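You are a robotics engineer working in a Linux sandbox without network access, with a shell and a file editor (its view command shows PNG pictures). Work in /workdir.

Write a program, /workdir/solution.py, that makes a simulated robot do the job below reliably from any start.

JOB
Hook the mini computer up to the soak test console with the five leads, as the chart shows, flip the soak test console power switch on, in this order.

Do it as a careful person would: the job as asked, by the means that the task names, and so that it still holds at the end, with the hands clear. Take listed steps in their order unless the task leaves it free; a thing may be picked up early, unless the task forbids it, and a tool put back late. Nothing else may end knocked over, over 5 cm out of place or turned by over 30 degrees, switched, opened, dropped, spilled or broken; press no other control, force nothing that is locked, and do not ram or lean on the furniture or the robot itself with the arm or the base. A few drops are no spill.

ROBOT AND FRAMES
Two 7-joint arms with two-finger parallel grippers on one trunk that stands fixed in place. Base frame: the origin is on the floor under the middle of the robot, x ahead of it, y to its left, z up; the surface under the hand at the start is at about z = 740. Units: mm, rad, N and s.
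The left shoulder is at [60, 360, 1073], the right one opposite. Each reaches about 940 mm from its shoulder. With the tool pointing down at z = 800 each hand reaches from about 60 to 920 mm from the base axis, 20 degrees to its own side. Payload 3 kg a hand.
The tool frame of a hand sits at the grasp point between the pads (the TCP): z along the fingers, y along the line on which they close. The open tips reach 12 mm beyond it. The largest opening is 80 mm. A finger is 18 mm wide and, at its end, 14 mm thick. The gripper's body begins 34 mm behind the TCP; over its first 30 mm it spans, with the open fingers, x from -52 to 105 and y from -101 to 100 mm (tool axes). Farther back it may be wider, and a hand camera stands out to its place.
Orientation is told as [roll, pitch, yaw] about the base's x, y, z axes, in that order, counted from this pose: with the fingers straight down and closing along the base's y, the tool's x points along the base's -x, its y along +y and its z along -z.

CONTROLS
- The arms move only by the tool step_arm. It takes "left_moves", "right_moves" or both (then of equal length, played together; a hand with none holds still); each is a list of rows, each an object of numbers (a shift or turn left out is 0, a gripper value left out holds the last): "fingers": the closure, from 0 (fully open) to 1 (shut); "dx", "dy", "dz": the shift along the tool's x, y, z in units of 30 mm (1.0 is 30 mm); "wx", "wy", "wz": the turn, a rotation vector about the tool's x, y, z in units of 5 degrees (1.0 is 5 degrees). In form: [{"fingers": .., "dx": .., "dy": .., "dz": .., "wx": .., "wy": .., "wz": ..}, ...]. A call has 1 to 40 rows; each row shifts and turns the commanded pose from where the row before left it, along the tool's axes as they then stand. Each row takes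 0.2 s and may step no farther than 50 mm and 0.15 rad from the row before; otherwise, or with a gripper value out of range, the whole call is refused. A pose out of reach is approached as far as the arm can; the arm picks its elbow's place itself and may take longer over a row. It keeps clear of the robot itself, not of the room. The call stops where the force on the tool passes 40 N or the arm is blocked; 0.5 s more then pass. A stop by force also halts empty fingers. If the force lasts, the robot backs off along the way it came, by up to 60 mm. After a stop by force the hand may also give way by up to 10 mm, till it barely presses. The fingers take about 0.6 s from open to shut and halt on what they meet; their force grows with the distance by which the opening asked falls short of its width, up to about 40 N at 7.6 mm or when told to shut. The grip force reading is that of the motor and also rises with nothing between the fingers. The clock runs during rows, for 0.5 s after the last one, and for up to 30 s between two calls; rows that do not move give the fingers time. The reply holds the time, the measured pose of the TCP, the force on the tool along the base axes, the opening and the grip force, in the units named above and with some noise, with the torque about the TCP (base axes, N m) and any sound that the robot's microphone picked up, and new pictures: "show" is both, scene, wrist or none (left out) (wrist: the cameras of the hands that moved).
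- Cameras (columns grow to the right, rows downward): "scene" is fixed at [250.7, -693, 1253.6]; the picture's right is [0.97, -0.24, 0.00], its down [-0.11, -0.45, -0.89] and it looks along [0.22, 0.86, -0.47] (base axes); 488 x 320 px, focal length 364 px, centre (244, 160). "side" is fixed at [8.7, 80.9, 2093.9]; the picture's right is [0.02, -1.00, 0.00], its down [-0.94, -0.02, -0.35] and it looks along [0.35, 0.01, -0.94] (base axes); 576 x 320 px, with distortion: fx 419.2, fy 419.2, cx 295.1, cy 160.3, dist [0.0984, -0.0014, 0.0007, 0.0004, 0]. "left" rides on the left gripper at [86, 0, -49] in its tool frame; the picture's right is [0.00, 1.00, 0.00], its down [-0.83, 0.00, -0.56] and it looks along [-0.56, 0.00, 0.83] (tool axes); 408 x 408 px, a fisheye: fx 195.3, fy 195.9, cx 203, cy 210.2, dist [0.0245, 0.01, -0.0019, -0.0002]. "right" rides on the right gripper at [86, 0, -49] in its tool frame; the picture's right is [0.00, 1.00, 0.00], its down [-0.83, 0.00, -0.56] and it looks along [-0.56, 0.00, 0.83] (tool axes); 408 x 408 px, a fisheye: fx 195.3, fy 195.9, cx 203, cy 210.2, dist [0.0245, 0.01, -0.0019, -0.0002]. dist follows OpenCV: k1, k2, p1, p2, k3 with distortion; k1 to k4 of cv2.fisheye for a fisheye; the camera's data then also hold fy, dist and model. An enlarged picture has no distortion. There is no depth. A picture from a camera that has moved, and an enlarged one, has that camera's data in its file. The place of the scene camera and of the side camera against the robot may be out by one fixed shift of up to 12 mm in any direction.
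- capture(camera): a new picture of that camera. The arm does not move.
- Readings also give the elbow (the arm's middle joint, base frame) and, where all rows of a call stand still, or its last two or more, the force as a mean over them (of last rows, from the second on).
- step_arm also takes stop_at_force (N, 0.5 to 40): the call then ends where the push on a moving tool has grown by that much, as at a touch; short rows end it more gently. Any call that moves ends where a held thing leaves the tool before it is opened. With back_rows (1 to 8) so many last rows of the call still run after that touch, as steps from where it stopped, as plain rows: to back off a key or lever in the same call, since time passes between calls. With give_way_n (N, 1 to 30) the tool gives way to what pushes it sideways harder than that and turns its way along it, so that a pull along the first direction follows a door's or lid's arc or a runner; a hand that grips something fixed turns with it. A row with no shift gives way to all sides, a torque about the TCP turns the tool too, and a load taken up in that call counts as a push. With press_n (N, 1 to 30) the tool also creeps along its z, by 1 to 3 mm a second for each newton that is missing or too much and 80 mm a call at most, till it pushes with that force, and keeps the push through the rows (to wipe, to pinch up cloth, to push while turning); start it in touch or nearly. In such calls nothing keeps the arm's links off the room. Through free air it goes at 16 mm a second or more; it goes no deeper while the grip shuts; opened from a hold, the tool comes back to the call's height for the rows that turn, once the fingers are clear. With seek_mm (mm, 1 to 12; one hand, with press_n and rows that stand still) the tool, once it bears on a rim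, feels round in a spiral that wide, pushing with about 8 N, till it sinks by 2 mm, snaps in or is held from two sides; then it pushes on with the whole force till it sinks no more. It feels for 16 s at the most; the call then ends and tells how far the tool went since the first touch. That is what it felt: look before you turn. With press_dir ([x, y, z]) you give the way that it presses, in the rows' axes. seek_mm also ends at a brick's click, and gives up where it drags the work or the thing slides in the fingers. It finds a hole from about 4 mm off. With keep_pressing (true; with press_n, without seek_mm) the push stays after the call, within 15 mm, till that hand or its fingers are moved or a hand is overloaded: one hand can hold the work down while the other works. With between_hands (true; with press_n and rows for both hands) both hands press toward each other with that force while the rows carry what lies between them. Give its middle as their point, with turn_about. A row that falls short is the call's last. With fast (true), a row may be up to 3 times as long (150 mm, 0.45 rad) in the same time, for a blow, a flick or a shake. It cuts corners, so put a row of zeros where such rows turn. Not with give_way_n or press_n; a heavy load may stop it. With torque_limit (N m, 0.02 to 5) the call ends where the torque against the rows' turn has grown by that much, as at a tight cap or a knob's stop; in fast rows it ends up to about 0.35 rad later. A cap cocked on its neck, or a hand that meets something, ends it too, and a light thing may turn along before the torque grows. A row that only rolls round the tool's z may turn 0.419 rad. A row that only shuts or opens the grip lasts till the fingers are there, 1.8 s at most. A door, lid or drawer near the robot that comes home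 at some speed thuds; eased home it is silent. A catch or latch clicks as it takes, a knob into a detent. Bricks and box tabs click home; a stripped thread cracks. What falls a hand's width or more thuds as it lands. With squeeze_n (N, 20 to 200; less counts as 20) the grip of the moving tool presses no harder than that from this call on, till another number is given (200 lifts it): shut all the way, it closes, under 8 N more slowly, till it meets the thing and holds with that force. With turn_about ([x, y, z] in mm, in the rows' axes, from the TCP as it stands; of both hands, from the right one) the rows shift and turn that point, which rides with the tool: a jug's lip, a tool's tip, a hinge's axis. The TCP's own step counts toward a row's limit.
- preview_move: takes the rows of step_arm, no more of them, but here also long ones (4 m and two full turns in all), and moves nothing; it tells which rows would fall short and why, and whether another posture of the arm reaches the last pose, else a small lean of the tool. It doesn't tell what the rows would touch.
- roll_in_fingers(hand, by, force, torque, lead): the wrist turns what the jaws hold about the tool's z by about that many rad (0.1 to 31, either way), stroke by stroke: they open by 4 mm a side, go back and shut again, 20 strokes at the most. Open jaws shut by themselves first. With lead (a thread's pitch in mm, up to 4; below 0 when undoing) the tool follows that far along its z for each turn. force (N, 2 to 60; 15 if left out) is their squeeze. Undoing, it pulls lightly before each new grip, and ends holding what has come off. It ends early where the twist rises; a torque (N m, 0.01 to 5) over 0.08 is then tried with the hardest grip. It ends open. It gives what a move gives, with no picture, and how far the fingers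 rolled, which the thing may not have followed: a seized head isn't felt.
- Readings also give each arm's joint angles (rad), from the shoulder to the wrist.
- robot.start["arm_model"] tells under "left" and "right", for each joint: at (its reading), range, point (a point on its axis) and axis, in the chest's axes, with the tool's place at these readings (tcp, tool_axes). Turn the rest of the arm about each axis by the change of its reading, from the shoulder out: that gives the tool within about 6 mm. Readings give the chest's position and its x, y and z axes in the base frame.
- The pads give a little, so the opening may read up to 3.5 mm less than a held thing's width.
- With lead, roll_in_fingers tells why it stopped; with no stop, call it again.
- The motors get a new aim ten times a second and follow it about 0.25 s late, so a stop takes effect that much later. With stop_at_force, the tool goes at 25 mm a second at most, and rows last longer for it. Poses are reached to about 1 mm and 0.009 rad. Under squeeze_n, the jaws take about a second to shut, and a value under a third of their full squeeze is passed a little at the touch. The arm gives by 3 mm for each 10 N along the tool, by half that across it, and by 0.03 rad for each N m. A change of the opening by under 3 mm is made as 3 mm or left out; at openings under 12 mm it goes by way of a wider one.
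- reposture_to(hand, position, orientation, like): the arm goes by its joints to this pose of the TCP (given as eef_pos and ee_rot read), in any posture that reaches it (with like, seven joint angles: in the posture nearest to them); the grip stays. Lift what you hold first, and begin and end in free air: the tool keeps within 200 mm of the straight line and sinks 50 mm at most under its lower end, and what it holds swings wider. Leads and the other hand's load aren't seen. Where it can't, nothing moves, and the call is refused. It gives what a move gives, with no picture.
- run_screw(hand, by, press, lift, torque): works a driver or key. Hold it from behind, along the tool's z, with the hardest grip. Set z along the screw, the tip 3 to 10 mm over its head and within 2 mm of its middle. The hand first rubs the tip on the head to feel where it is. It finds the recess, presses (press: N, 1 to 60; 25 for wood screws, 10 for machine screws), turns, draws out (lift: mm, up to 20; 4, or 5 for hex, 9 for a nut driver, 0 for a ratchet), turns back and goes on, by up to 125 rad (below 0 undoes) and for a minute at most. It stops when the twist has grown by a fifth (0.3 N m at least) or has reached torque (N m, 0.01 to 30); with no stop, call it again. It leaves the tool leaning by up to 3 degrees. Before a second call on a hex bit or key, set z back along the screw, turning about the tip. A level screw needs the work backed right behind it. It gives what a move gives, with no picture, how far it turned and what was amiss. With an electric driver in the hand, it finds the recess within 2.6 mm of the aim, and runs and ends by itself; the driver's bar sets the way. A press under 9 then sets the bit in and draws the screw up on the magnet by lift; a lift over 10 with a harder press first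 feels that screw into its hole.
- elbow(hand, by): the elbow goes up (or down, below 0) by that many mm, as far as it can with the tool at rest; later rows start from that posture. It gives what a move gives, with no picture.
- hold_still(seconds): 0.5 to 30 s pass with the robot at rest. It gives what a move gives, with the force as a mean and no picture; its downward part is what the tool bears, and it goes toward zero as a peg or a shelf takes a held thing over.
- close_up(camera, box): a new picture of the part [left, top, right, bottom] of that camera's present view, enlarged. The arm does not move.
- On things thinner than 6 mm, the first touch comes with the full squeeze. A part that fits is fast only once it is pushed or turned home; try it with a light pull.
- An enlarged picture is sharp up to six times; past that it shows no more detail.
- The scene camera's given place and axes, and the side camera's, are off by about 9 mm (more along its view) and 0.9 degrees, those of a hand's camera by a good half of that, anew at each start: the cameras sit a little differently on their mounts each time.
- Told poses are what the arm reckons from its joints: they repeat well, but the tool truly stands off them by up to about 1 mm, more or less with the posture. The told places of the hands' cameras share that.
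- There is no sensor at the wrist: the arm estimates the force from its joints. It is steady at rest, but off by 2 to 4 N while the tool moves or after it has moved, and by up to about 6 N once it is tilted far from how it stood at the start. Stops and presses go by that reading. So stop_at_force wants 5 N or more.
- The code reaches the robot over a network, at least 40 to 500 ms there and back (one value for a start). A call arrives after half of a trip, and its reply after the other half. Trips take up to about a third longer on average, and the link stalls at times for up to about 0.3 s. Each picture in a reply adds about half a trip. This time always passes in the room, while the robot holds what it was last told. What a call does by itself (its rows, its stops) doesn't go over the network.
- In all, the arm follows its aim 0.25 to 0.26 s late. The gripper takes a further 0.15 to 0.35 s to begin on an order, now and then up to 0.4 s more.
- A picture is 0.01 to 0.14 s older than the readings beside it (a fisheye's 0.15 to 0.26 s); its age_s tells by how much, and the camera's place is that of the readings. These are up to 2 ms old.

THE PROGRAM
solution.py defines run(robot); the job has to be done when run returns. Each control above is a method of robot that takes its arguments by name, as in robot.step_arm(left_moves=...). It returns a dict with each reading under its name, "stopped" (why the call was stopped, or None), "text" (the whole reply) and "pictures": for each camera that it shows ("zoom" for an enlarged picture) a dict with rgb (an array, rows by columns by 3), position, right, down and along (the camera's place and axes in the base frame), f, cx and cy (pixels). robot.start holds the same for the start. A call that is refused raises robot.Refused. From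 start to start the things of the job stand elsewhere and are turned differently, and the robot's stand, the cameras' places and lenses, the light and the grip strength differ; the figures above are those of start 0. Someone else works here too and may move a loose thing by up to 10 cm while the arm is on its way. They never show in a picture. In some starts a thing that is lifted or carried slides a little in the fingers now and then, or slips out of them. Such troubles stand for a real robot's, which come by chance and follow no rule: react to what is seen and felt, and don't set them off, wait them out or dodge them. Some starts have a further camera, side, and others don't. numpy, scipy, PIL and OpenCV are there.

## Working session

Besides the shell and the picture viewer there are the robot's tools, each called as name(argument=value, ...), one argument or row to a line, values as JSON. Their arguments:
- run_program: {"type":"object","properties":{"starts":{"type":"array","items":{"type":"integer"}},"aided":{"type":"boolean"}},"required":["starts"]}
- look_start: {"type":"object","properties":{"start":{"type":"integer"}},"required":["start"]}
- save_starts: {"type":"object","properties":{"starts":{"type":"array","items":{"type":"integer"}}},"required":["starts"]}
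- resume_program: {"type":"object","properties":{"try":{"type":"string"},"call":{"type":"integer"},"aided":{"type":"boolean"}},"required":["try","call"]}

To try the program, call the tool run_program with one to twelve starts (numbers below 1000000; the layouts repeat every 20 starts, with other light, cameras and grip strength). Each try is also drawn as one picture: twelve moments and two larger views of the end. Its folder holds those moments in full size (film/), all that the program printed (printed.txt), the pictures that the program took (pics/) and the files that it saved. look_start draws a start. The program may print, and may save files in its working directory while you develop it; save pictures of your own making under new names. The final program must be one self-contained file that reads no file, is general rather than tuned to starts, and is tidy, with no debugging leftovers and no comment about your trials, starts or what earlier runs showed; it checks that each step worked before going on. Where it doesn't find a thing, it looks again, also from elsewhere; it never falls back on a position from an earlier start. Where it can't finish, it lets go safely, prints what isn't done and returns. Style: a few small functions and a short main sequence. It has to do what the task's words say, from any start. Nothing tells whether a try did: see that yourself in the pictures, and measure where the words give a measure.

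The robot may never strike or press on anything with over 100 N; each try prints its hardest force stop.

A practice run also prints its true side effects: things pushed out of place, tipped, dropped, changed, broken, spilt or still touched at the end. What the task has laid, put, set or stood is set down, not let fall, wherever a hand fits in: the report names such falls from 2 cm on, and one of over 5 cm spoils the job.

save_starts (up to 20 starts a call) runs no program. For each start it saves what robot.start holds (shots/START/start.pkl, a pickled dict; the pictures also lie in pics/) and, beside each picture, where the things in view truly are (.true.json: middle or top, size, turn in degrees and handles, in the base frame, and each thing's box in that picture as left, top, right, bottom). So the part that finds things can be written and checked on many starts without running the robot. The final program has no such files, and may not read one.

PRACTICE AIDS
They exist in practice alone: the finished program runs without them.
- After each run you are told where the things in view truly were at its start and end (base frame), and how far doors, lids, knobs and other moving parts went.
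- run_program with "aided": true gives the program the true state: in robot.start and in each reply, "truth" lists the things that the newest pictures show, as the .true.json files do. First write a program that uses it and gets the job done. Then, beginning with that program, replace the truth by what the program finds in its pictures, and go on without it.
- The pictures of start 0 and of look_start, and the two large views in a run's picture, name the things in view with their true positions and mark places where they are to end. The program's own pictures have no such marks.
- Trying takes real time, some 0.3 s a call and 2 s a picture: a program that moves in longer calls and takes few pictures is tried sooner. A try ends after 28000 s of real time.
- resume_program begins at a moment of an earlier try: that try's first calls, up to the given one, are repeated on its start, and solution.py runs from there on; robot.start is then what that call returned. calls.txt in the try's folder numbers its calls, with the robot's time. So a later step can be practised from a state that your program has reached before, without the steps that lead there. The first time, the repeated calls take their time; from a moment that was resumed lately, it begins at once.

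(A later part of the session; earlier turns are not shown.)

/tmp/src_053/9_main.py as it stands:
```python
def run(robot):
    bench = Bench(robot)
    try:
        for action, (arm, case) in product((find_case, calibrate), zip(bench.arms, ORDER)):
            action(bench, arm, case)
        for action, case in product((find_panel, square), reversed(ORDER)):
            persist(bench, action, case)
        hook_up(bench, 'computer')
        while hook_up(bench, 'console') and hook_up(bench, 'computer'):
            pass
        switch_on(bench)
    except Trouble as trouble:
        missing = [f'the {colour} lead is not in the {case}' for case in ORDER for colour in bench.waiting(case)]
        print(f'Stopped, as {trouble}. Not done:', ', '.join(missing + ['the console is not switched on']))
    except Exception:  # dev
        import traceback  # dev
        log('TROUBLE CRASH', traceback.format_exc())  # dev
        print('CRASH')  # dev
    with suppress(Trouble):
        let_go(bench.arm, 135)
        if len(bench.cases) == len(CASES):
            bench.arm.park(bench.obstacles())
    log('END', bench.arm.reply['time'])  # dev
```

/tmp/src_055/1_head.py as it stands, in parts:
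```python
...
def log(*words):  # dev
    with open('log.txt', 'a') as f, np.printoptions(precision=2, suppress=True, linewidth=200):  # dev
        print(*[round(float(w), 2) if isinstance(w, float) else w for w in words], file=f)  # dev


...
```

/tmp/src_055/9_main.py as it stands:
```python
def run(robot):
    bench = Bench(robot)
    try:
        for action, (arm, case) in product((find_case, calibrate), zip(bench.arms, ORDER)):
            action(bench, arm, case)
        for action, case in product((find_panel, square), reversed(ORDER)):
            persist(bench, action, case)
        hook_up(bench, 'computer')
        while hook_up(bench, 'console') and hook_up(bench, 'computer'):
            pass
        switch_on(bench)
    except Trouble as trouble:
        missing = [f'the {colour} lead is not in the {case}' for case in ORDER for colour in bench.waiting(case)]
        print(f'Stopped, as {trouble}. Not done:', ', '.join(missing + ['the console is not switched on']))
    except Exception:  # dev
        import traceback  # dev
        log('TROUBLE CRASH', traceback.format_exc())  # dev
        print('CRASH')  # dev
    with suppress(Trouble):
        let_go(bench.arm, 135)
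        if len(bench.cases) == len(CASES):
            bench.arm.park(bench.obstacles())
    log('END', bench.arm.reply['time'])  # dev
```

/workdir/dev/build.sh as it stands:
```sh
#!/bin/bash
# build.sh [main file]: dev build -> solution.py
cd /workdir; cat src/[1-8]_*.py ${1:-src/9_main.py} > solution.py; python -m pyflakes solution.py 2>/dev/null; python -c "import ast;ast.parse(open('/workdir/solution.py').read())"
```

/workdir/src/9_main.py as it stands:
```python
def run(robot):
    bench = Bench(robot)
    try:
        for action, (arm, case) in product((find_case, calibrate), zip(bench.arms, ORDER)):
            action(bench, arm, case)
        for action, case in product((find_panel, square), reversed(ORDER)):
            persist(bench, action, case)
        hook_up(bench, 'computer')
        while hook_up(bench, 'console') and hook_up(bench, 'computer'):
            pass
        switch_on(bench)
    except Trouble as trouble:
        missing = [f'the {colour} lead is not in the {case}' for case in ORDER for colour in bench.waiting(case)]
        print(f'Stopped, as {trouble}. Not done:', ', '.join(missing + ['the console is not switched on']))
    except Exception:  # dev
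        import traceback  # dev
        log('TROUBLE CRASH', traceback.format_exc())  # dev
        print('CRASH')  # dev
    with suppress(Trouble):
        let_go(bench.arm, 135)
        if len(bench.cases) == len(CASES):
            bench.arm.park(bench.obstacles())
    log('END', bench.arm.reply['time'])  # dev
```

View /workdir/v/a.png

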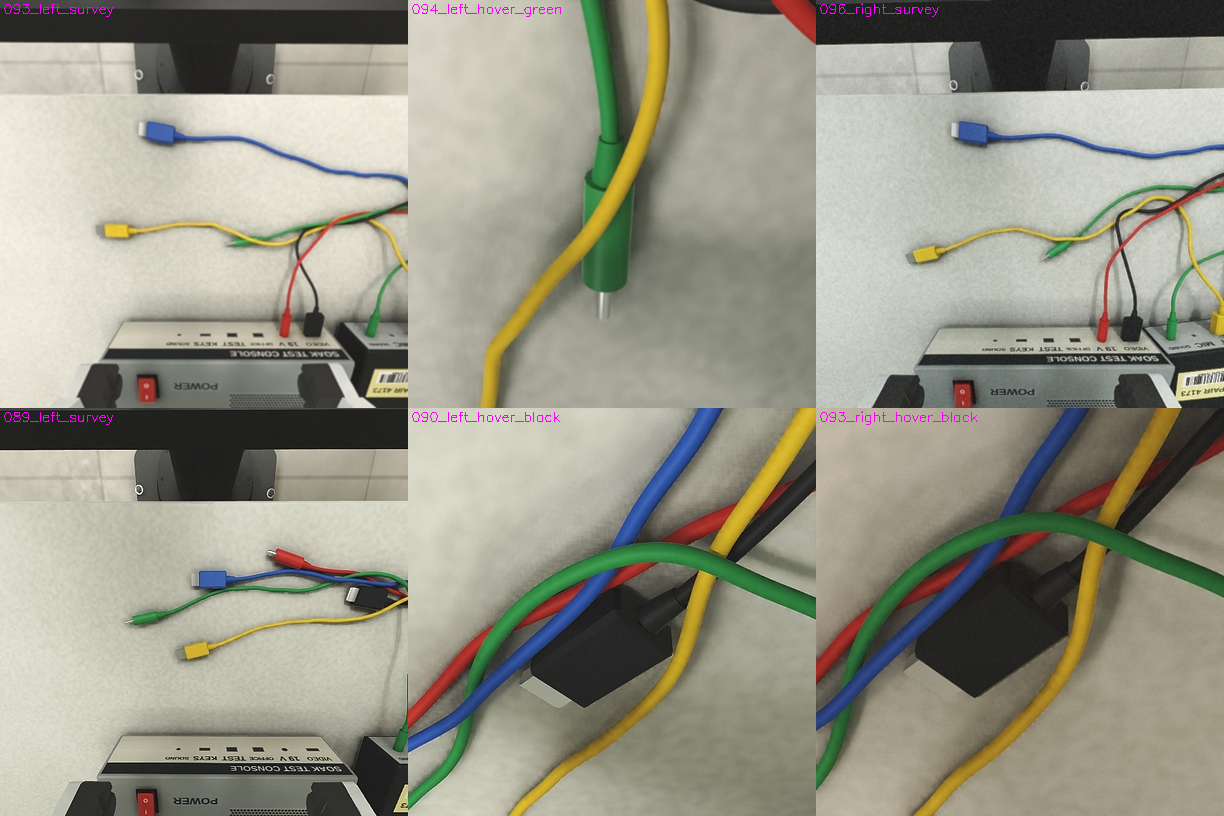

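```bash
cd /workdir; python - <<'EOF'
import glob,re,numpy as np,collections
def nums(s): return [float(x) for x in re.findall(r'-?\d+\.?\d*(?:e-?\d+)?',s.replace('float64',''))]
R=[]
for d in sorted(glob.glob('runs/053_*')+glob.glob('runs/055_*')):
    cur=None;lastF=None
    for l in open(d+'/log.txt'):
        w=l.split()
        if not w: continue
        if w[0]=='pic': pic=w[1]
        if w[0] in('firm','to'): cur=dict(d=d[7:8]+':'+d[-3:]+':'+pic,F=[],F0=lastF,k=w[0]); R.append(cur)
        elif w[0] in 'lr':
            F=np.array(nums(l)[7:10]); lastF=F
            if cur is not None and w[1]=='repo': cur['F'].append(F)
            else: cur=None
R=[r for r in R if r['F']]
print(len(R))
for name,f in [('abs',lambda r:np.linalg.norm(r['F'],axis=1)),('absxy',lambda r:np.linalg.norm(np.array(r['F'])[:,:2],axis=1)),('relxy',lambda r:np.linalg.norm((np.array(r['F'])-r['F'][0])[:,:2],axis=1))]:
    m=np.array([f(r).max() for r in R]); print(name,np.percentile(m,[50,90,95,98]).round(1),[(t,int((m>t).sum())) for t in (5,6,7,8,9,10)])
f=lambda r:np.linalg.norm(np.array(r['F'])[:,:2],axis=1)
for r in R:
    if f(r).max()>6: print(r['d'],r['k'],f(r).round(0).astype(int).tolist())
EOF
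cat dev/resume.py; grep -n "" runs/055_start210/calls.txt | tail -3 | cut -c1-150; grep -n " 91[0-3]\.[0-9]" runs/055_start210/calls.txt | cut -c1-120 | head
```

```text
560
abs [2.7 4.1 4.7 5.7] [(5, 22), (6, 11), (7, 10), (8, 8), (9, 8), (10, 7)]
absxy [2.2 3.5 4.2 5.5] [(5, 17), (6, 11), (7, 10), (8, 8), (9, 8), (10, 7)]
relxy [2.  3.3 4.  5.4] [(5, 14), (6, 11), (7, 9), (8, 8), (9, 7), (10, 6)]
3:182:24 to [1, 8, 10]
3:182:33 to [1, 7]
3:187:30 to [1, 1, 10, 1, 1, 1]
3:187:86 to [2, 1, 15, 2, 2, 3]
3:187:89 to [0, 6, 13, 0, 1, 4]
3:187:92 to [1, 14, 2, 2]
3:187:98 to [3, 11, 2, 1]
3:199:53 to [1, 1, 7]
3:199:78 to [1, 2, 3, 5, 6, 10, 3, 1, 1, 3, 10, 6]
5:207:94 to [1, 1, 3, 9, 18, 2, 3, 1, 1]
5:210:32 firm [6, 7, 5, 5, 4, 3, 2, 2, 2, 3, 2, 3]
# resume.py <rundir name> <pic> [body.py]: builds solution.py that goes on after that picture; prints the call number
import sys,re,pickle,glob,numpy as np,subprocess,json,os
run,pic=sys.argv[1],int(sys.argv[2]); d='/workdir/runs/'+run; start=re.search(r'start(\d+)',run).group(1)
def nums(s): return [float(x) for x in re.findall(r'-?\d+\.?\d*(?:e-?\d+)?',s.replace('float64',''))]
S=pickle.load(open(f'/workdir/shots/{start}/start.pkl','rb'))
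conv=lambda v: v.tolist() if isinstance(v,np.ndarray) else {k:conv(x) for k,x in v.items()} if isinstance(v,dict) else v
base={'arm_model':conv(S['arm_model']),'chest position':conv(np.array(S['chest position']))}
lens={s:{k:conv(v) for k,v in S['pictures'][s].items() if k!='rgb'} for s in ('left','right')}
cases={};eyes={};seated=[];loose={};step=None;edge={}
for l in open(d+'/log.txt'):
    w=l.split()
    if not w: continue
    if w[0]=='pic' and int(w[1])>pic: break
    if w[0]=='pic': at=int(w[1])
    if w[0]=='EYE': eyes[w[1]]=nums(l)[:3]
    if w[0]=='PANEL' and nums(l)[7]>0.35: cases[w[1]]=nums(l)[:4]
    if w[0]=='STEP': step=(w[2],w[3])
    if w[0] in 'lr' and 'snap' in l and at<pic: seated.append(step)
f=sorted(glob.glob(f'{d}/{pic:03d}_*.pkl'))[0]; side=os.path.basename(f).split('_')[1]
call=[l.split()[0] for l in open(d+'/calls.txt') if l.split()[-1] in('close_up','capture')][pic-1]
main=open('/workdir/src/9_main.py').read()
body=open(sys.argv[3]).read() if len(sys.argv)>3 else '''
def body(bench):
    hook_up(bench, 'computer') if bench.waiting('computer') else None
    hook_up(bench, 'console')
'''
open('/tmp/main_resume.py','w').write(f'''
{body}

def run(robot):
    robot.start = dict(robot.hold_still(seconds=0.5), **{base!r})
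    robot.start['pictures'] = {{s: dict(v, rgb=np.zeros((408, 408, 3), np.uint8)) for s, v in {lens!r}.items()}}
    global spot_computer, spot_console
    kept = spot_computer, spot_console
    spot_computer = spot_console = lambda view: [None]
    bench = Bench(robot)
    spot_computer, spot_console = kept
    bench.cases = {{k: np.array(v) for k, v in {dict(sorted(cases.items()))!r}.items()}}
    bench.seated = set({seated!r})
    for arm in bench.arms:
        arm.eye[:3] = {eyes!r}[arm.side]
        log('EYE', arm.side, arm.eye[:3], 1.0)
    for case, pose in bench.cases.items():
        log('PANEL', case, pose, 'moved', np.zeros(3), 1.0, 'left')
    bench.arm = bench.arms[{side!r} == 'right']
    try:
        body(bench)
    except Exception:
        import traceback
        log('TROUBLE CRASH', traceback.format_exc())
        print('CRASH')
    log('END', bench.arm.reply['time'])
''')
subprocess.run(['bash','/workdir/dev/build.sh','/tmp/main_resume.py'])
print('call',call,'seated',seated,side)
723:723 1062.0 s close_up
724:724 1062.5 s close_up
725:725 1067.8 s reposture_to
605:605 911.0 s step_arm
606:606 912.1 s hold_still
607:607 912.1 s close_up
608:608 912.6 s close_up
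```

```bash
cd /workdir; wc -l src/*.py; cat src/1_head.py src/2_arm.py
```

```text
  168 src/1_head.py
  249 src/2_arm.py
  172 src/3_see.py
   93 src/4_leads.py
  193 src/5_bench.py
  215 src/6_plan.py
  320 src/7_steps.py
   23 src/9_main.py
 1433 total
"""Hook the mini computer up to the soak test console with five leads and switch the console on.

One hand works at a time. It looks the leads over, does one step and looks again: it rakes out a plug that
lies too close to a case, moves one that is in the way, or plugs in the next one.

Lengths are in mm, in the base frame. A pose of a thing is (x, y, z, heading); that of a plug is the middle of
its body's front. A stance of a hand is (x, y, z, heading, tilt): the hand's camera looks along the heading,
and a positive tilt leans the hand back toward that camera.
"""
import pickle, sys  # dev
from collections import Counter, namedtuple
from contextlib import suppress
from itertools import product

import cv2
import numpy as np
from scipy.spatial.transform import Rotation

TABLE = 740.0
SOCKET_HEIGHT = TABLE + 42
CAMERA = np.array([86.0, 0, -49])  # in the tool frame

Plug = namedtuple('Plug', 'width height body tip round')
Socket = namedtuple('Socket', 'along width height round')
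Grip = namedtuple('Grip', 'back height tilt skew')  # behind the body's front; of the fingertips over its underside

FIRM = Grip(20.5, 1.5, 0.21, 0)  # the tilt keeps the back of the hand off the case while the plug goes in
LIGHT = Grip(17, 4.0, 0, 0)      # the fingertips pass over other cables
NARROW = 4                       # the opening with which the fingertips push things
GENTLE, FULL = 20, 200           # limits to the fingers' squeeze
PATIENCE = 60                    # so many setbacks are put up with

PLUGS = {
    'black': Plug(21, 11, 32, 9, False),
    'yellow': Plug(15, 13, 28, 13, False),
    'red': Plug(12, 12, 31, 9, True),
    'green': Plug(11, 11, 28, 14, True),
    'blue': Plug(17, 10, 30, 9, False),
}
SLEEVE = np.array([[-14, -3.5, -3.5], [0, 3.5, 3.5]])  # lowest and highest corner, from the back of a plug's body
# Red, green and blue of the leads, as shares of the table's.
HUES = {'yellow': (1.09, 0.93, 0.31), 'red': (0.87, 0.32, 0.31), 'green': (0.15, 0.6, 0.25), 'blue': (0.17, 0.28, 0.7)}
# The chart: each lead's socket on the computer and on the console.
CHART = {
    'red': {'computer': '19 V', 'console': '19 V'},
    'black': {'computer': 'VIDEO', 'console': 'VIDEO'},
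    'blue': {'computer': 'USB B', 'console': 'KEYS'},
    'yellow': {'computer': 'NET', 'console': 'TEST'},
    'green': {'computer': 'SOUND', 'console': 'SOUND'},
}
# The way that the loose plugs point on each side, and the order in which no cable hangs before a free socket.
SIDE = {'computer': 1, 'console': -1}
ORDER = {'computer': ('green', 'yellow', 'blue', 'black', 'red'), 'console': ('black', 'red', 'yellow', 'blue', 'green')}
GROUND = {'computer': (-196, 170), 'console': (-380, 0)}  # where they may be laid, to the left of the first socket
# Sockets by their distance to the right of the first one.
SOCKETS = {
    'computer': {
        '19 V': Socket(0, 6.9, 6.9, True), 'VIDEO': Socket(34, 15.5, 6, False),
        'USB A': Socket(70, 13.7, 6, False), 'USB B': Socket(104, 13.7, 6, False),
        'NET': Socket(137, 13.4, 9.5, False), 'MIC': Socket(167, 4.9, 4.9, True),
        'SOUND': Socket(196, 4.9, 4.9, True)},
    'console': {
        'VIDEO': Socket(0, 15.5, 6, False), '19 V': Socket(36, 6.9, 6.9, True),
        'OFFICE': Socket(70, 13.4, 9.5, False), 'TEST': Socket(104, 13.4, 9.5, False),
        'KEYS': Socket(139, 13.7, 6, False), 'SOUND': Socket(173, 4.9, 4.9, True)},
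}
# Lowest and highest corner of each case, from its first socket: inward, to the left, up.
CASES = {'computer': ([0, -220, -42], [160, 24, 32]), 'console': ([0, -265, -42], [150, 28, 51])}
SWITCH = np.array([33.0, -207, 63])  # top of the rocker, from the console's first socket


class Trouble(Exception):
    """A step did not work."""


class NoWay(Trouble):
    """A step cannot be done that way; nothing has been touched."""


def log(*words):  # dev
    with open('log.txt', 'a') as f, np.printoptions(precision=2, suppress=True, linewidth=200):  # dev
        print(*[round(float(w), 2) if isinstance(w, float) else w for w in words], file=f)  # dev


# ---------------------------------------------------------------- geometry

def place(pose, points):
    """Base coordinates of points given in the frame of a pose, or of each of many poses."""
    pose = np.asarray(pose, float)[..., None, :]
    x, y, z = np.atleast_2d(points).T
    cos, sin = np.cos(pose[..., 3]), np.sin(pose[..., 3])
    out = pose[..., :3] + np.stack([cos * x - sin * y, sin * x + cos * y, z + 0 * cos], -1)
    return out if np.ndim(points) > 1 else out[..., 0, :]


def local(pose, points):
    """Coordinates of points in the frame of a pose."""
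    return (np.asarray(points) - pose[:3]) @ Rotation.from_euler('z', pose[3]).as_matrix()


def shifted(pose, ahead=0.0, left=0.0, up=0.0):
    """A pose or stance moved along its own level axes."""
    return np.r_[place(pose, [ahead, left, up]), pose[3:]]


def tool_axes(stance):
    return Rotation.from_euler('yz', [-stance[4], stance[3]]).as_matrix() * [-1, 1, -1]


def route(stances, step=80.0, turn=0.5):
    """The stances after the first, with more between them so that no step is long."""
    out = []
    for a, b in zip(stances, stances[1:]):
        count = max(np.linalg.norm((b - a)[:3]) / step, np.linalg.norm((b - a)[3:]) / turn, 1)
        out += list(np.linspace(a, b, int(np.ceil(count)) + 1)[1:])
    return out


def lattice(*axes):
    return np.stack(np.meshgrid(*axes, indexing='ij'), -1).reshape(-1, len(axes))


def brick(low, high):
    """Points some 10 mm apart on the edges of a cuboid."""
    points = lattice(*[np.linspace(a, b, int((b - a) / 10) + 2) for a, b in zip(low, high)])
    return points[((points == low) | (points == high)).sum(1) > 1]


HAND_BODY = np.vstack([brick([-21, -101, -60], [21, 101, -34]), brick([-31, -103, -100], [31, 103, -60]),
                       brick([-52, -18, -85], [-28, 18, -47]), brick([31, -6, -100], [72, 6, -72]),
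                       brick([72, -16, -85], [102, 16, -43])])


def hand_points(stance, opening):
    """Points on the edges of a hand and its fingers."""
    finger = brick([-9, opening / 2, -34], [9, opening / 2 + 14, 12])
    return stance[:3] + np.vstack([HAND_BODY, finger, finger * [1, -1, 1]]) @ tool_axes(stance).T


def holding(colour, pose, grip):
    """Stance of a hand that holds a plug."""
    rise = grip.height - PLUGS[colour].height / 2 + 12 * np.cos(grip.tilt) + 9 * abs(np.sin(grip.tilt))
    return np.r_[place(pose, [-grip.back, 0, rise]), pose[3] + grip.skew, grip.tilt]


def gape(colour, grip):
    """The opening with which the fingers come down round a plug."""
    return (PLUGS[colour].width + 18 * abs(np.sin(grip.skew))) / np.cos(grip.skew) + 7


def poking(point, heading, tilt):
    """Stance of a hand whose fingers have their lowest edge at a point."""
    stance = np.r_[point, heading, tilt]
    stance[:3] -= tool_axes(stance) @ [9 * np.sign(tilt), 0, 12]
    return stance


def clearance(points, obstacles):
    """Least distance of points (along the last axis but one) from cuboids (pose, low, high)."""
    least = np.inf
    for pose, low, high in obstacles:
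        inside = local(pose, points)
        beyond = np.maximum(low - inside, inside - high)
        distance = np.linalg.norm(np.maximum(beyond, 0), axis=-1) + np.minimum(beyond.max(-1), 0)
        least = np.minimum(least, distance.min(-1))
    return least


# ---------------------------------------------------------------- moving an arm

class Arm:
    """One arm with its gripper and camera."""

    def __init__(self, robot, side):
        self.robot, self.side, self.reply = robot, side, robot.start
        self.sign = 1 if side == 'left' else -1
        self.model = {k: np.array(v) for k, v in robot.start['arm_model'][side].items()}
        self.chest = np.array(robot.start['chest position'])
        self.lens = robot.start['pictures'][side]
        self.eye = np.zeros(6)  # how the camera truly sits off its told place: shift and turn, in its own axes
        self.stance = self.measured()
        self.sounds, self.settled = [], False
        self.held = None  # the width that the fingers have shut on
        self.other = None
        self.parking = np.array([370, 660 * self.sign, 1105, 0.77 * self.sign, 0])

    def read(self, name):
        return np.array(self.reply[f'{self.side}_{name}'])

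    def call(self, control, **arguments):
        try:
            self.reply = control(**arguments)
        except self.robot.Refused as refusal:
            raise Trouble(f'the {self.side} arm refused a move: {refusal}') from refusal
        self.settled = False
        self.sounds += [line for line in self.reply['text'].splitlines() if line.startswith('heard')]
        log('   ', self.side[0], ('repo' if 'like' in arguments else 'hold' if 'seconds' in arguments else 'step'), self.reply['time'], self.read('eef_pos'), self.read('ee_rot'), 'F', self.read('contact_force'), 'w', self.read('grip_width'), 'q', self.read('joint angles'), (self.reply['stopped'] or '')[:110], [l for l in self.reply['text'].splitlines() if l.startswith('heard')] or '')  # dev
        return self.reply['stopped']

    def step(self, rows, **options):
        return self.call(self.robot.step_arm, **{f'{self.side}_moves': rows}, **options)

    def forward(self, joints):
        """For each row of joint angles: the tool's place and axes, and the joints' points and axes."""
        turn, shift, points, axes = np.tile(np.eye(3), (len(joints), 1, 1)), self.chest, [], []
        for axis, point, angle in zip(self.model['axis'], self.model['point'], (joints - self.model['at']).T):
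            points.append(turn @ point + shift)
            axes.append(turn @ axis)
            turn = turn @ Rotation.from_rotvec(angle[:, None] * axis).as_matrix()
            shift = points[-1] - turn @ point
        tool = turn @ self.model['tool_axes'].T
        return turn @ self.model['tcp'] + shift, tool, np.stack(points, 1), np.stack(axes, 1)

    def solve(self, joints, stance, rounds=12):
        """Postures near the given ones that reach a stance, and their slack (rad; below 0: not reached)."""
        low, high = self.model['range'].T
        for left in range(rounds, 0, -1):
            tcp, tool, points, axes = self.forward(joints)
            twist = Rotation.from_matrix(tool_axes(stance) @ tool.transpose(0, 2, 1)).as_rotvec()
            error = np.c_[(stance[:3] - tcp) / 300, twist]
            columns = np.concatenate([np.cross(axes, tcp[:, None] - points) / 300, axes], 2)
            jacobian = columns.transpose(0, 2, 1)
            away = 0.5 * (left > 4) * (np.exp(4 * (low - joints)) - np.exp(4 * (joints - high)))
            rest = error[..., None] - jacobian @ away[..., None]
            change = away + (columns @ np.linalg.solve(jacobian @ columns + 1e-3 * np.eye(6), rest))[..., 0]
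            joints = np.clip(joints + change / np.maximum(1, 2.5 * abs(change).max(1, keepdims=True)), low, high)
        return joints, np.where(abs(error).max(1) < 3e-3, self.slack(joints), -1)

    def slack(self, joints):
        """How far postures keep from the joints' limits, the elbow from the table and the arm from itself."""
        tcp, tool, points, axes = self.forward(joints)
        low, high = self.model['range'].T
        shoulder = points[:, :1] + np.linspace(-60, 60, 3)[:, None] * axes[:, 1:2]
        forearm = points[:, 5:6] - 85 * axes[:, 5:6] + self.sign * np.linspace(0, 120, 4)[:, None] * axes[:, 4:5]
        fold = np.linalg.norm(shoulder[:, :, None] - forearm[:, None], axis=-1).min((1, 2))
        flange = np.linalg.norm((tcp - 150 * tool[:, :, 2] - points[:, 0])[:, :2], axis=1)
        across = np.linalg.norm((self.bones(tcp, tool, points) - points[:, :1] * [1, -1, 1])[..., :2], axis=2).min(1)
        return np.min([*(joints - low).T, *(high - joints).T, (points[:, 3, 2] - TABLE - 250) / 300,
                       (fold - 130) / 150, (flange - 198) / 100, (across - 200) / 200], axis=0)

    def follow(self, joints, stances):
        """The postures along some stances from each given one, and the least slack on the way."""
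        path, least = [joints], np.inf
        for stance in stances:
            joints, slack = self.solve(joints, stance)
            least = np.minimum(least, np.where(abs(joints - path[-1]).max(1) < 1.0, slack, -1))
            path.append(joints)
        return np.stack(path[1:], 1), least

    def reposture(self, position, axes, joints):
        stopped = self.call(self.robot.reposture_to, hand=self.side, position=position.tolist(), like=joints.tolist(),
                            orientation=Rotation.from_matrix(axes * [-1, 1, -1]).as_euler('xyz').tolist())
        self.stance = self.measured()
        if stopped:
            raise Trouble(f'the {self.side} arm was stopped: {stopped}')

    def measured(self):
        _, pitch, heading = self.read('ee_rot')
        return np.r_[self.read('eef_pos'), heading, -pitch]

    def travel(self, *stances):
        """Go through stances on straight lines, keeping the joints off their limits."""
        for stance in route([self.stance, *stances]):
            path, slack = self.follow(self.read('joint angles')[None], [stance])
            if slack[0] < -0.1:
                raise Trouble(f'the {self.side} arm cannot go this way from its posture')
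            self.reposture(stance[:3], tool_axes(stance), path[0, 0])
            self.stance = stance

    def lead(self, *stances):
        """Take a held plug through stances in short steps; if a cable catches, go back the same way but not down."""
        passed = [self.stance]
        for stance in route([self.stance, *stances], 35, 0.3):
            self.travel(stance)
            if np.linalg.norm(self.read('contact_force')) > 10:
                self.travel(*[back for back in passed[::-1] if back[2] > passed[-1][2] - 3])
                raise Trouble('a cable caught on the way')
            passed.append(stance)

    def postures(self, stance, *later):
        """Postures for a stance that also serve for later ones: roomy and near ones first, with their slack."""
        now = self.read('joint angles')
        seeds = np.random.default_rng(0).uniform(*self.model['range'].T, (90, 7))
        seeds[:20] = now + 0.2 * (seeds[:20] - now)
        joints, slack = self.solve(seeds, stance, 40)
        if later:
            slack = np.minimum(slack, self.follow(joints, route([stance, *later]))[1])
        order = np.argsort(0.03 * np.linalg.norm(joints - now, axis=1) - np.minimum(slack, 0.3))
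        order = order[slack[order] > 0.02]
        return joints[order], slack[order]

    @staticmethod
    def bones(tcp, tool, points):
        """For each posture, points along the arm from the shoulder to the hand."""
        knots = [points[:, 1], points[:, 3], points[:, 5], tcp - 220 * tool[:, :, 2], tcp - 60 * tool[:, :, 2]]
        return np.concatenate([np.linspace(a, b, 4, axis=1) for a, b in zip(knots, knots[1:])], 1)

    def room(self, joints, obstacles):
        """For each posture, how far the hand and the wrist keep from the obstacles and from the other arm."""
        tcp, tool, points, _ = self.forward(joints)
        hand = tcp[:, None] + np.vstack([HAND_BODY[::2], [[0, 54, 12], [0, -54, 12]]]) @ tool.transpose(0, 2, 1)
        other = self.bones(*self.other.forward(self.other.read('joint angles')[None])[:3])[0]
        apart = np.linalg.norm(self.bones(tcp, tool, points)[:, :, None] - other, axis=-1).min((1, 2))
        return np.min([clearance(hand, obstacles), clearance(points[:, 3:], obstacles) - 100, apart - 170], axis=0)

    def ways(self, obstacles, goals, chance):
        """Clear ways by the joints to one of the goal postures, the direct ones first: the postures to pass."""
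        now = self.read('joint angles')
        for attempt in range(200 * bool(len(goals))):
            goal, detour = goals[attempt % len(goals)], attempt >= len(goals)
            via = (now + goal) / 2 + detour * chance.normal(0, 0.2 + attempt / 400, 7)
            count = int(max(abs(via - now).max(), abs(goal - via).max()) / 0.7) + 1
            path = np.vstack([np.linspace(now, via, 6 * count, endpoint=False), np.linspace(via, goal, 6 * count + 1)])
            room, slack = self.room(path, obstacles), self.slack(path)
            ramp = np.arange(len(path)) - 3.0
            needed = np.minimum(np.minimum(room[0] + ramp, room[-1] + ramp[::-1]), 25)
            if (room > needed).all() and slack.min() > min(slack[0] - 0.01, 0):
                log('  way', 'attempt', attempt, 'dist', np.linalg.norm(goal - now), 'slack', slack[-1], 'room', room.min())  # dev
                return path[6::6] if count > 1 or detour else path[-1:]
        raise Trouble(f'the {self.side} arm finds no clear way')

    def swing(self, obstacles, stance, goals):
        """Go to a stance by the joints, into one of the goal postures."""
        goals, chance = goals[:8], np.random.default_rng(0)
        log('  swing', self.side, stance, len(goals))  # dev
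        for left in (3, 2, 1, 0):
            way = self.ways(obstacles, goals, chance)
            try:
                for tcp, tool, joints in zip(*self.forward(way[:-1])[:2], way) if len(way) > 1 else ():
                    self.reposture(tcp, tool, joints)
                self.reposture(stance[:3], tool_axes(stance), way[-1])
                self.stance = stance.copy()
                return
            except Trouble:
                log('  REFUSED', sys.exc_info()[1])  # dev
                if not left or self.reply.get('stopped'):
                    raise
                goals = np.roll(goals, -2, axis=0)

    def park(self, obstacles):
        """Go out of the way, with the elbow up."""
        if np.linalg.norm(self.stance - self.parking) > 5:
            upright = np.array([[self.parking[3], -0.36, 0, 2.36, 0, 1.14, 0]])
            self.swing(obstacles, self.parking, self.solve(upright, self.parking)[0])

    def slide(self, stance, step=20.0, **options):
        """A short straight move in rows of the given length; tells why it stopped, if it did."""
        steps = [self.stance] + route([self.stance, stance], step, 0.1)
        rows = []
        for a, b in zip(steps, steps[1:]):
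            shift = (b - a)[:3] @ tool_axes(a) / 30
            turn = Rotation.from_matrix(tool_axes(a).T @ tool_axes(b)).as_rotvec(degrees=True) / 5
            rows.append(dict(zip(('dx', 'dy', 'dz', 'wx', 'wy', 'wz'), np.r_[shift, turn].tolist())))
        stopped = self.step(rows, **options)
        way = stance - self.stance
        done = (self.read('eef_pos') - self.stance[:3]) @ way[:3] / max(way[:3] @ way[:3], 1e-6) if stopped else 1
        self.stance = self.stance + done * way
        return stopped

    def seek(self):
        """Feel round for a hole that lies level ahead, and press into it."""
        ahead = [np.cos(self.stance[3]), np.sin(self.stance[3]), 0] @ tool_axes(self.stance)
        self.step([{}] * 3, press_n=25, seek_mm=5, press_dir=ahead.tolist())
        log('  SEEK', local(self.stance[:4], self.read('eef_pos')), self.reply['text'][-200:].replace('\n', ' '))  # dev
        self.stance = self.measured()

    def heard(self, sound):
        return any(sound in line for line in self.sounds)

    def open_wide(self):
        if self.read('grip_width') < 70:
            self.grip(80)

    def grip(self, opening):
        """Set the opening, and tell the width that the fingers came to."""
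        limit = {'squeeze_n': FULL} if self.held is None else {}  # a hold does not get harder before it ends
        self.step([{'fingers': float(1 - opening / 80)}], **limit)
        self.held = None
        return float(self.read('grip_width'))

    def shut(self, squeeze):
        """Shut the fingers on something, and tell the width that they came to."""
        stopped = self.step([{'fingers': 1.0}], squeeze_n=squeeze)
        self.held = float(self.read('grip_width'))
        if stopped or self.read('contact_force')[2] > 12:
            raise Trouble('the fingers jammed as they shut')
        return self.held

    def look(self, points=None):
        """A picture from the hand's camera: whole, or enlarged to the part that shows the points."""
        if not self.settled:
            self.call(self.robot.hold_still, seconds=0.5)
        self.settled = True
        if points is None:
            reply = self.robot.capture(camera=self.side)
            return keep(View(reply['pictures'][self.side], self.eye), self, reply)  # dev
            return View(reply['pictures'][self.side], self.eye)
        turn = tool_axes(self.stance) @ Rotation.from_euler('y', -0.594).as_matrix()
        whole = dict(self.lens, position=self.stance[:3] + tool_axes(self.stance) @ CAMERA,
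                     right=turn[:, 1], down=-turn[:, 0], along=turn[:, 2])
        pixels = View(whole, self.eye).pixels(points)
        last = len(self.lens['rgb'])
        half = np.clip(np.ptp(pixels, axis=0).max() / 2, last / 12, last / 3.6)
        middle = np.clip((pixels.min(0) + pixels.max(0)) / 2, half, last - half)
        reply = self.robot.close_up(camera=self.side, box=[int(v) for v in np.r_[middle - half, middle + half]])
        return keep(View(reply['pictures']['zoom'], self.eye), self, reply)  # dev
        return View(reply['pictures']['zoom'], self.eye)


def keep(view, arm, reply, count=[0]):  # dev
    frame = sys._getframe(2)  # dev
    tag = {'calibrate': 'pads', 'find_panel': 'panel', 'look_closely': 'hover_{colour}', 'sight_socket': 'held_{colour}', 'rocker': 'switch'}.get(frame.f_code.co_name, frame.f_code.co_name).format(**frame.f_locals)  # dev
    count[0] += 1  # dev
    view.truth = reply.get('truth')  # dev
    pickle.dump(dict(view.picture, eye=arm.eye, stance=arm.stance, truth=view.truth, width=arm.read('grip_width'), pos=arm.read('eef_pos'), rot=arm.read('ee_rot')), open(f'{count[0]:03d}_{arm.side}_{tag}.pkl', 'wb'))  # dev
    log('  pic', count[0], tag)  # dev
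    return view  # dev
```

```bash
cd /workdir; cat src/6_plan.py
```

```text
# ---------------------------------------------------------------- planning

def covered(bench, colour, poses, back, reach=18):
    """For each pose of a plug, how much other leads cover the ground where the fingers come down to take it."""
    edge = PLUGS[colour].width / 2 + np.arange(2, reach, 2)
    return bench.sight.clutter(colour, poses, lattice(np.arange(-9, 10, 3) - back, np.r_[-edge, edge]))


def tangled(bench, colour):
    """Whether other leads lie where the fingers come down to take a plug firmly, or run across its front."""
    pose, plug = bench.loose[colour][None], PLUGS[colour]
    beside = lattice(np.arange(-14, plug.tip + 5, 2), plug.width / 2 + np.array([4, 7]))
    crossed = all(bench.sight.clutter(colour, pose, beside * [1, side])[0] > 0.06 for side in (-1, 1))
    return crossed or covered(bench, colour, pose, FIRM.back)[0] > 0.03


def grips(bench, colour):
    """The light grips that a plug can be taken with where it lies, the best first."""
    pose, body = bench.loose[colour][None], PLUGS[colour].body
    failed = [grip.back for other, grip in bench.balked if other == colour and grip != FIRM]
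    backs = {back: abs(back - 17) / 30 + 2 * covered(bench, colour, pose, back, 7)[0]
             for back in range(-3, body + 5, 5) if all(abs(back - other) > 7 for other in failed)}
    options = (Grip(back, LIGHT.height - 2 * abs(tilt), tilt, skew)
               for back, tilt, skew in product(backs, (0, 0.17, -0.3, 0.33, 0.45, -0.55), (0, 0.3, -0.3, 0.55, -0.55))
               if min(tilt * (back + 5 - body), tilt * (back - 5)) < 1.7)  # the fingers' low edge is beside the body
    return sorted((grip for grip in options if bench.fits(colour, pose, grip)[0]),
                  key=lambda grip: backs[grip.back] + abs(grip.tilt) + 1.5 * abs(grip.skew))


def cramped(bench, colour):
    """Whether a plug lies too close to a case to be taken squarely."""
    return all(bench.room([holding(colour, bench.loose[colour], grip)], gape(colour, grip)) < 3 for grip in (LIGHT, FIRM))


def stroke(bench, case, colour):
    """How far out a plug has to come for the hand to fit between it and the cases."""
    plug, out = bench.loose[colour], place(bench.cases[case] * [0, 0, 0, 1], [-1, 0, 0])
    for length in range(30, 150, 5):
        if bench.room([holding(colour, plug + np.r_[out, 0] * (length - 5), LIGHT)], 30) > 3:
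            break
    return length


def lane(bench, case, colour):
    """The ground that raking a plug out sweeps."""
    points = local(bench.cases[case], place(bench.loose[colour], [[PLUGS[colour].tip, 0, 0], [-60, 0, 0]]))
    return (bench.cases[case], points.min(0) - [stroke(bench, case, colour) + 40, 8, 50],
            points.max(0) + [0, 8, 50])


def corridor(bench, case, colour, reach=40):
    """The ground that a lead's cable comes to lie on when it is plugged in, so far toward the other case."""
    socket = bench.socket(colour, case)
    out = min(local(socket, bench.loose.get(colour, socket)[:3])[0], -120)
    right, left = sorted(SIDE[case] * np.array([-reach, 20]))
    return socket, np.array([out - 15, right, -99]), np.array([0, left, 0])


def inside(colour, poses, zones, margin=0):
    """For each pose of a plug, whether it comes within a margin of one of the zones."""
    return np.zeros(len(poses), bool) | (clearance(place(poses, brick(*extent(colour))), zones) < margin)


def way_cost(bench, case, colour, poses, anchor):
    """What speaks against drawing a plug to each pose: the distance, slack in its cable, and leads on the way."""
    now, points = bench.loose[colour], poses[:, :3]
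    distance = np.linalg.norm(points - now[:3], axis=1)
    slack = np.maximum(np.linalg.norm(now[:3] - anchor) - np.linalg.norm(points - anchor, axis=1), 0)
    outward = max(np.cos(now[3] - bench.cases[case][3]), 0)  # slack that way pushes cables off the table
    swept = np.concatenate([np.linspace(anchor, now[:3] + share * (points - now[:3]), 14, axis=1)[:, 3:-3]
                            for share in (0.3, 0.6, 1)], axis=1)
    path = np.linspace(place(now, [-12, 0, 0]), place(poses, [-12, 0, 0]), 80, axis=1)
    hanging = sum(bench.sight.at(other, path) for other in HUES if (other, case) in bench.seated)
    hanging = hanging * (local(bench.cases[case], path)[..., 0] > -160)
    near = np.outer(distance, np.linspace(0, 1, 80)) < 45  # such a cable may lie on this lead and catch the fingers
    return (distance + (3 + 12 * outward ** 2) * slack + 200 * (clearance(swept, bench.neighbours(colour)) < 5)
            + (hanging * (150 + 1000 * near)).max(1))


def ground_cost(bench, case, colour, poses):
    """What speaks against a plug lying at each pose: other leads there, ground needed later, and its lead's length."""
    earlier = bench.waiting(case)[:bench.waiting(case).index(colour)]
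    zones = [corridor(bench, case, other) for other in earlier]
    zones += [lane(bench, case, other) for other in bench.loose if other != colour and cramped(bench, other)]
    under = bench.sight.clutter(colour, poses, brick(*extent(colour))[:, :2])
    cost = (2000 * (covered(bench, colour, poses, FIRM.back) + under) + 3 * np.maximum(300 - poses[:, 0], 0)
            + 1300 * inside(colour, poses, zones) + 300 * inside(colour, poses, zones, 8)
            + 250 * inside(colour, poses, [corridor(bench, case, other, 300) for other in earlier])
            + 400 * inside(colour, poses, bench.neighbours(colour), 22))
    if case == 'console':
        other_end = place(bench.socket(colour, 'computer'), [-42, 0, 0])
        cost += 100 * np.maximum(np.linalg.norm(place(poses, [-45, 0, 0]) - other_end, axis=1) - 380, 0)
    return cost


def spots(bench, case, colour, least):
    """Poses, so far off at least, that a plug can be drawn to and taken from again: the best first."""
    now, cable = bench.loose[colour], bench.sight.cable(colour, bench.loose[colour])
    anchor = cable[-1] - [0, SIDE[case] * 8 * (25 - len(cable)), 0]  # the cable swings about it
    points = lattice(np.arange(-min(bench.edge[case], 210), -50, 5), np.arange(*GROUND[case], 8), [0])
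    points = place(np.r_[bench.cases[case][:2], now[2], bench.cases[case][3]], points)
    points = points[np.linalg.norm(points - now[:3], axis=1) > least]
    poses = np.c_[points, np.arctan2(*(points - anchor)[:, 1::-1].T)]
    cost = way_cost(bench, case, colour, poses, anchor) + ground_cost(bench, case, colour, poses)
    order, grip = np.argsort(cost)[:700], FIRM if colour == bench.waiting(case)[0] else LIGHT
    for shift in (0, 6):
        order = order[bench.fits(colour, poses[order] + [shift, 0, 0, 0], grip)]
    for turn in (-0.2, 0.2):  # its cable may turn it when it is let go
        cost[order] += 60 * ~bench.fits(colour, poses[order] + [3, 0, 0, turn], grip)
    order = order[np.argsort(cost[order])]
    log('  spot costs', cost[order][:60:12])  # dev
    return poses[order]


def carry(bench, case, colour, start, goal):
    """Stances that lead a held plug from one stance to another, far enough out to turn the hand.

    A plug that points at the case goes along it first, and high, so that its cable pushes nothing off the table.
    """
    pose, corners = bench.cases[case], [start, goal]
    outward = -np.r_[np.cos(pose[3]), np.sin(pose[3]), 0, 0, 0]
    if np.cos(bench.loose[colour][3] - pose[3]) > 0.7:
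        along = 0.4 * start + 0.6 * goal
        along -= outward * max((along - start) @ outward, 0)
        corners = [shifted(stance, up=33) for stance in (start, along, goal)]
    for out in range(35, 200, 10):
        way = [start, *[stance + outward * max(out + local(pose, stance[:3])[0], 0) for stance in corners], goal]
        if bench.room(way, 20) > min(bench.room([start], 20), bench.room([goal], 20), 9) - 1:
            break
    return [b for a, b in zip(way, way[1:]) if np.linalg.norm(b - a) > 0.01]


def approach(bench, case, start, goal):
    """Stances that lead a held plug to its socket: close along the panel, so that its cable bows out least."""
    pose = bench.cases[case]
    start, above = (np.r_[stance[:2], goal[2] + 25, stance[3:]] for stance in (start, goal))  # the hand is over the cases
    return [start, shifted(above, left=0.7 * local(goal, start[:3])[1]), above, goal]


def lookout(bench, stance):
    """The stance above a low one from which a hand, wide open, looks at what it is to take."""
    for up in (62, 80, 105):
        if bench.room([shifted(stance, up=up)], 80) > 8:
            break
    return shifted(stance, up=up)


def rakes(bench, case, colour):
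    """Ways to rake a plug out, the best first: where the fingers come down, how far they go, and whether to the table."""
    pose, plug, needed, found = bench.cases[case], PLUGS[colour], stroke(bench, case, colour), []
    body = local(pose, place(bench.loose[colour], brick(*extent(colour))))
    cable = local(pose, bench.sight.cable(colour, bench.loose[colour]))
    lead = np.vstack([body, cable + [2, 0, 0]])
    middle = local(pose, place(bench.loose[colour], [-plug.body / 2 - 3, 0, 0]))
    places = [(0, middle)] + [(6 + 8 * count, spot) for count, spot in enumerate(cable) if count > 1]
    for (behind, spot), margin in product(places, (11, 5)):
        edge = lead[abs(lead[:, 1] - spot[1]) < 16, 0].max() + margin
        point = place(pose, [edge, spot[1], -41 if behind else -37.5])
        covered = bench.sight.clutter(colour, np.r_[point[:2], TABLE + plug.height / 2, pose[3]][None],
                                      lattice([0, 3, 6], np.arange(-14, 15, 4)))[0]
        length = min(needed + margin + 0.5 * max(behind - 25, 0), max(edge + 135, 35))
        for awkward, turn, tilt in (0, 0, 0.1), (3, 0, 0.25), (8, 0, 0.42), (25, np.pi, -0.5), (35, np.pi, -0.75):
            stance = poking(point, pose[3] + turn, tilt)
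            room = bench.room([shifted(stance, -back * np.cos(turn)) for back in (3, 40)], NARROW)
            if room > 1 and clearance(hand_points(stance, NARROW), bench.neighbours(colour)) > 1:
                cost = behind + awkward + 200 * covered * bool(behind) + 6 * max(6 - room, 0) - 3 * margin
                found.append((cost, stance, length * np.cos(turn), bool(behind)))
    return [option[1:] for option in sorted(found, key=lambda option: option[0])]


def shoves(bench, colour):
    """Ways to push a plug back by its tip, past the plugs beside it: where the fingers start and end."""
    pose, plug = bench.loose[colour], PLUGS[colour]
    for left, turn, tilt in product((0, 6, -6), (np.pi / 2, -np.pi / 2), (0, 0.3)):
        heading = (pose[3] + turn + np.pi) % (2 * np.pi) - np.pi
        start, end = (poking(place(pose, [plug.tip + ahead, left, 4.5 - plug.height / 2]), heading, tilt)
                      for ahead in (22, -32))
        swept = np.vstack([hand_points(stance, NARROW) for stance in np.linspace(start, end, 8)])
        if clearance(swept, bench.solids()) > 3 and clearance(swept, bench.neighbours(colour)) > 0:
            yield start, end


def choices(bench, case, tried):
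    """Steps that bring the work on, each with its lead, the most urgent first."""
    pose, first = bench.cases[case], bench.waiting(case)[0]
    outermost = sorted(bench.loose, key=lambda colour: local(pose, bench.loose[colour][:3])[0])
    free = [colour for colour in outermost if bench.grips[colour]]

    def clearing(zone, owner):
        return [(move, colour) for colour in free if colour != owner and tried[move, colour] < 4
                and inside(colour, bench.loose[colour][None], [zone])]

    if bench.ajar:
        yield push_on, bench.ajar
    for colour in outermost:
        if cramped(bench, colour) and (colour == first or tried[rake, colour] < 8):
            if colour in free and tried[move, colour] < 2 + tried[rake, colour]:
                yield move, colour
            yield from clearing(lane(bench, case, colour), colour)
            yield rake, colour
    if first in free:
        yield from clearing(corridor(bench, case, first), first)
        log('  covered', first, covered(bench, first, bench.loose[first][None], FIRM.back))  # dev
        if tangled(bench, first) and tried[stage, first] <= tried[plug_in, first]:
            yield stage, first
        if tried[plug_in, first] <= 2 * tried[move, first] + 1 and (first, FIRM) not in bench.balked:
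            yield plug_in, first
        yield from ((step, first) for step in (move, plug_in))
    if first in bench.loose:
        around = bench.loose[first], *extent(first) + [[-25], [25]]
        crowd = [colour for colour in outermost if inside(colour, bench.loose[colour][None], [around])]
        remedies = [(move, colour) for colour in crowd if colour in free and colour != first]
        remedies += [(shove, colour) for colour in sorted(crowd, key=lambda colour: colour != first)] + [(rake, first)]
        yield from sorted(remedies, key=lambda remedy: tried[remedy] // (1 + (remedy[0] is move)))
```

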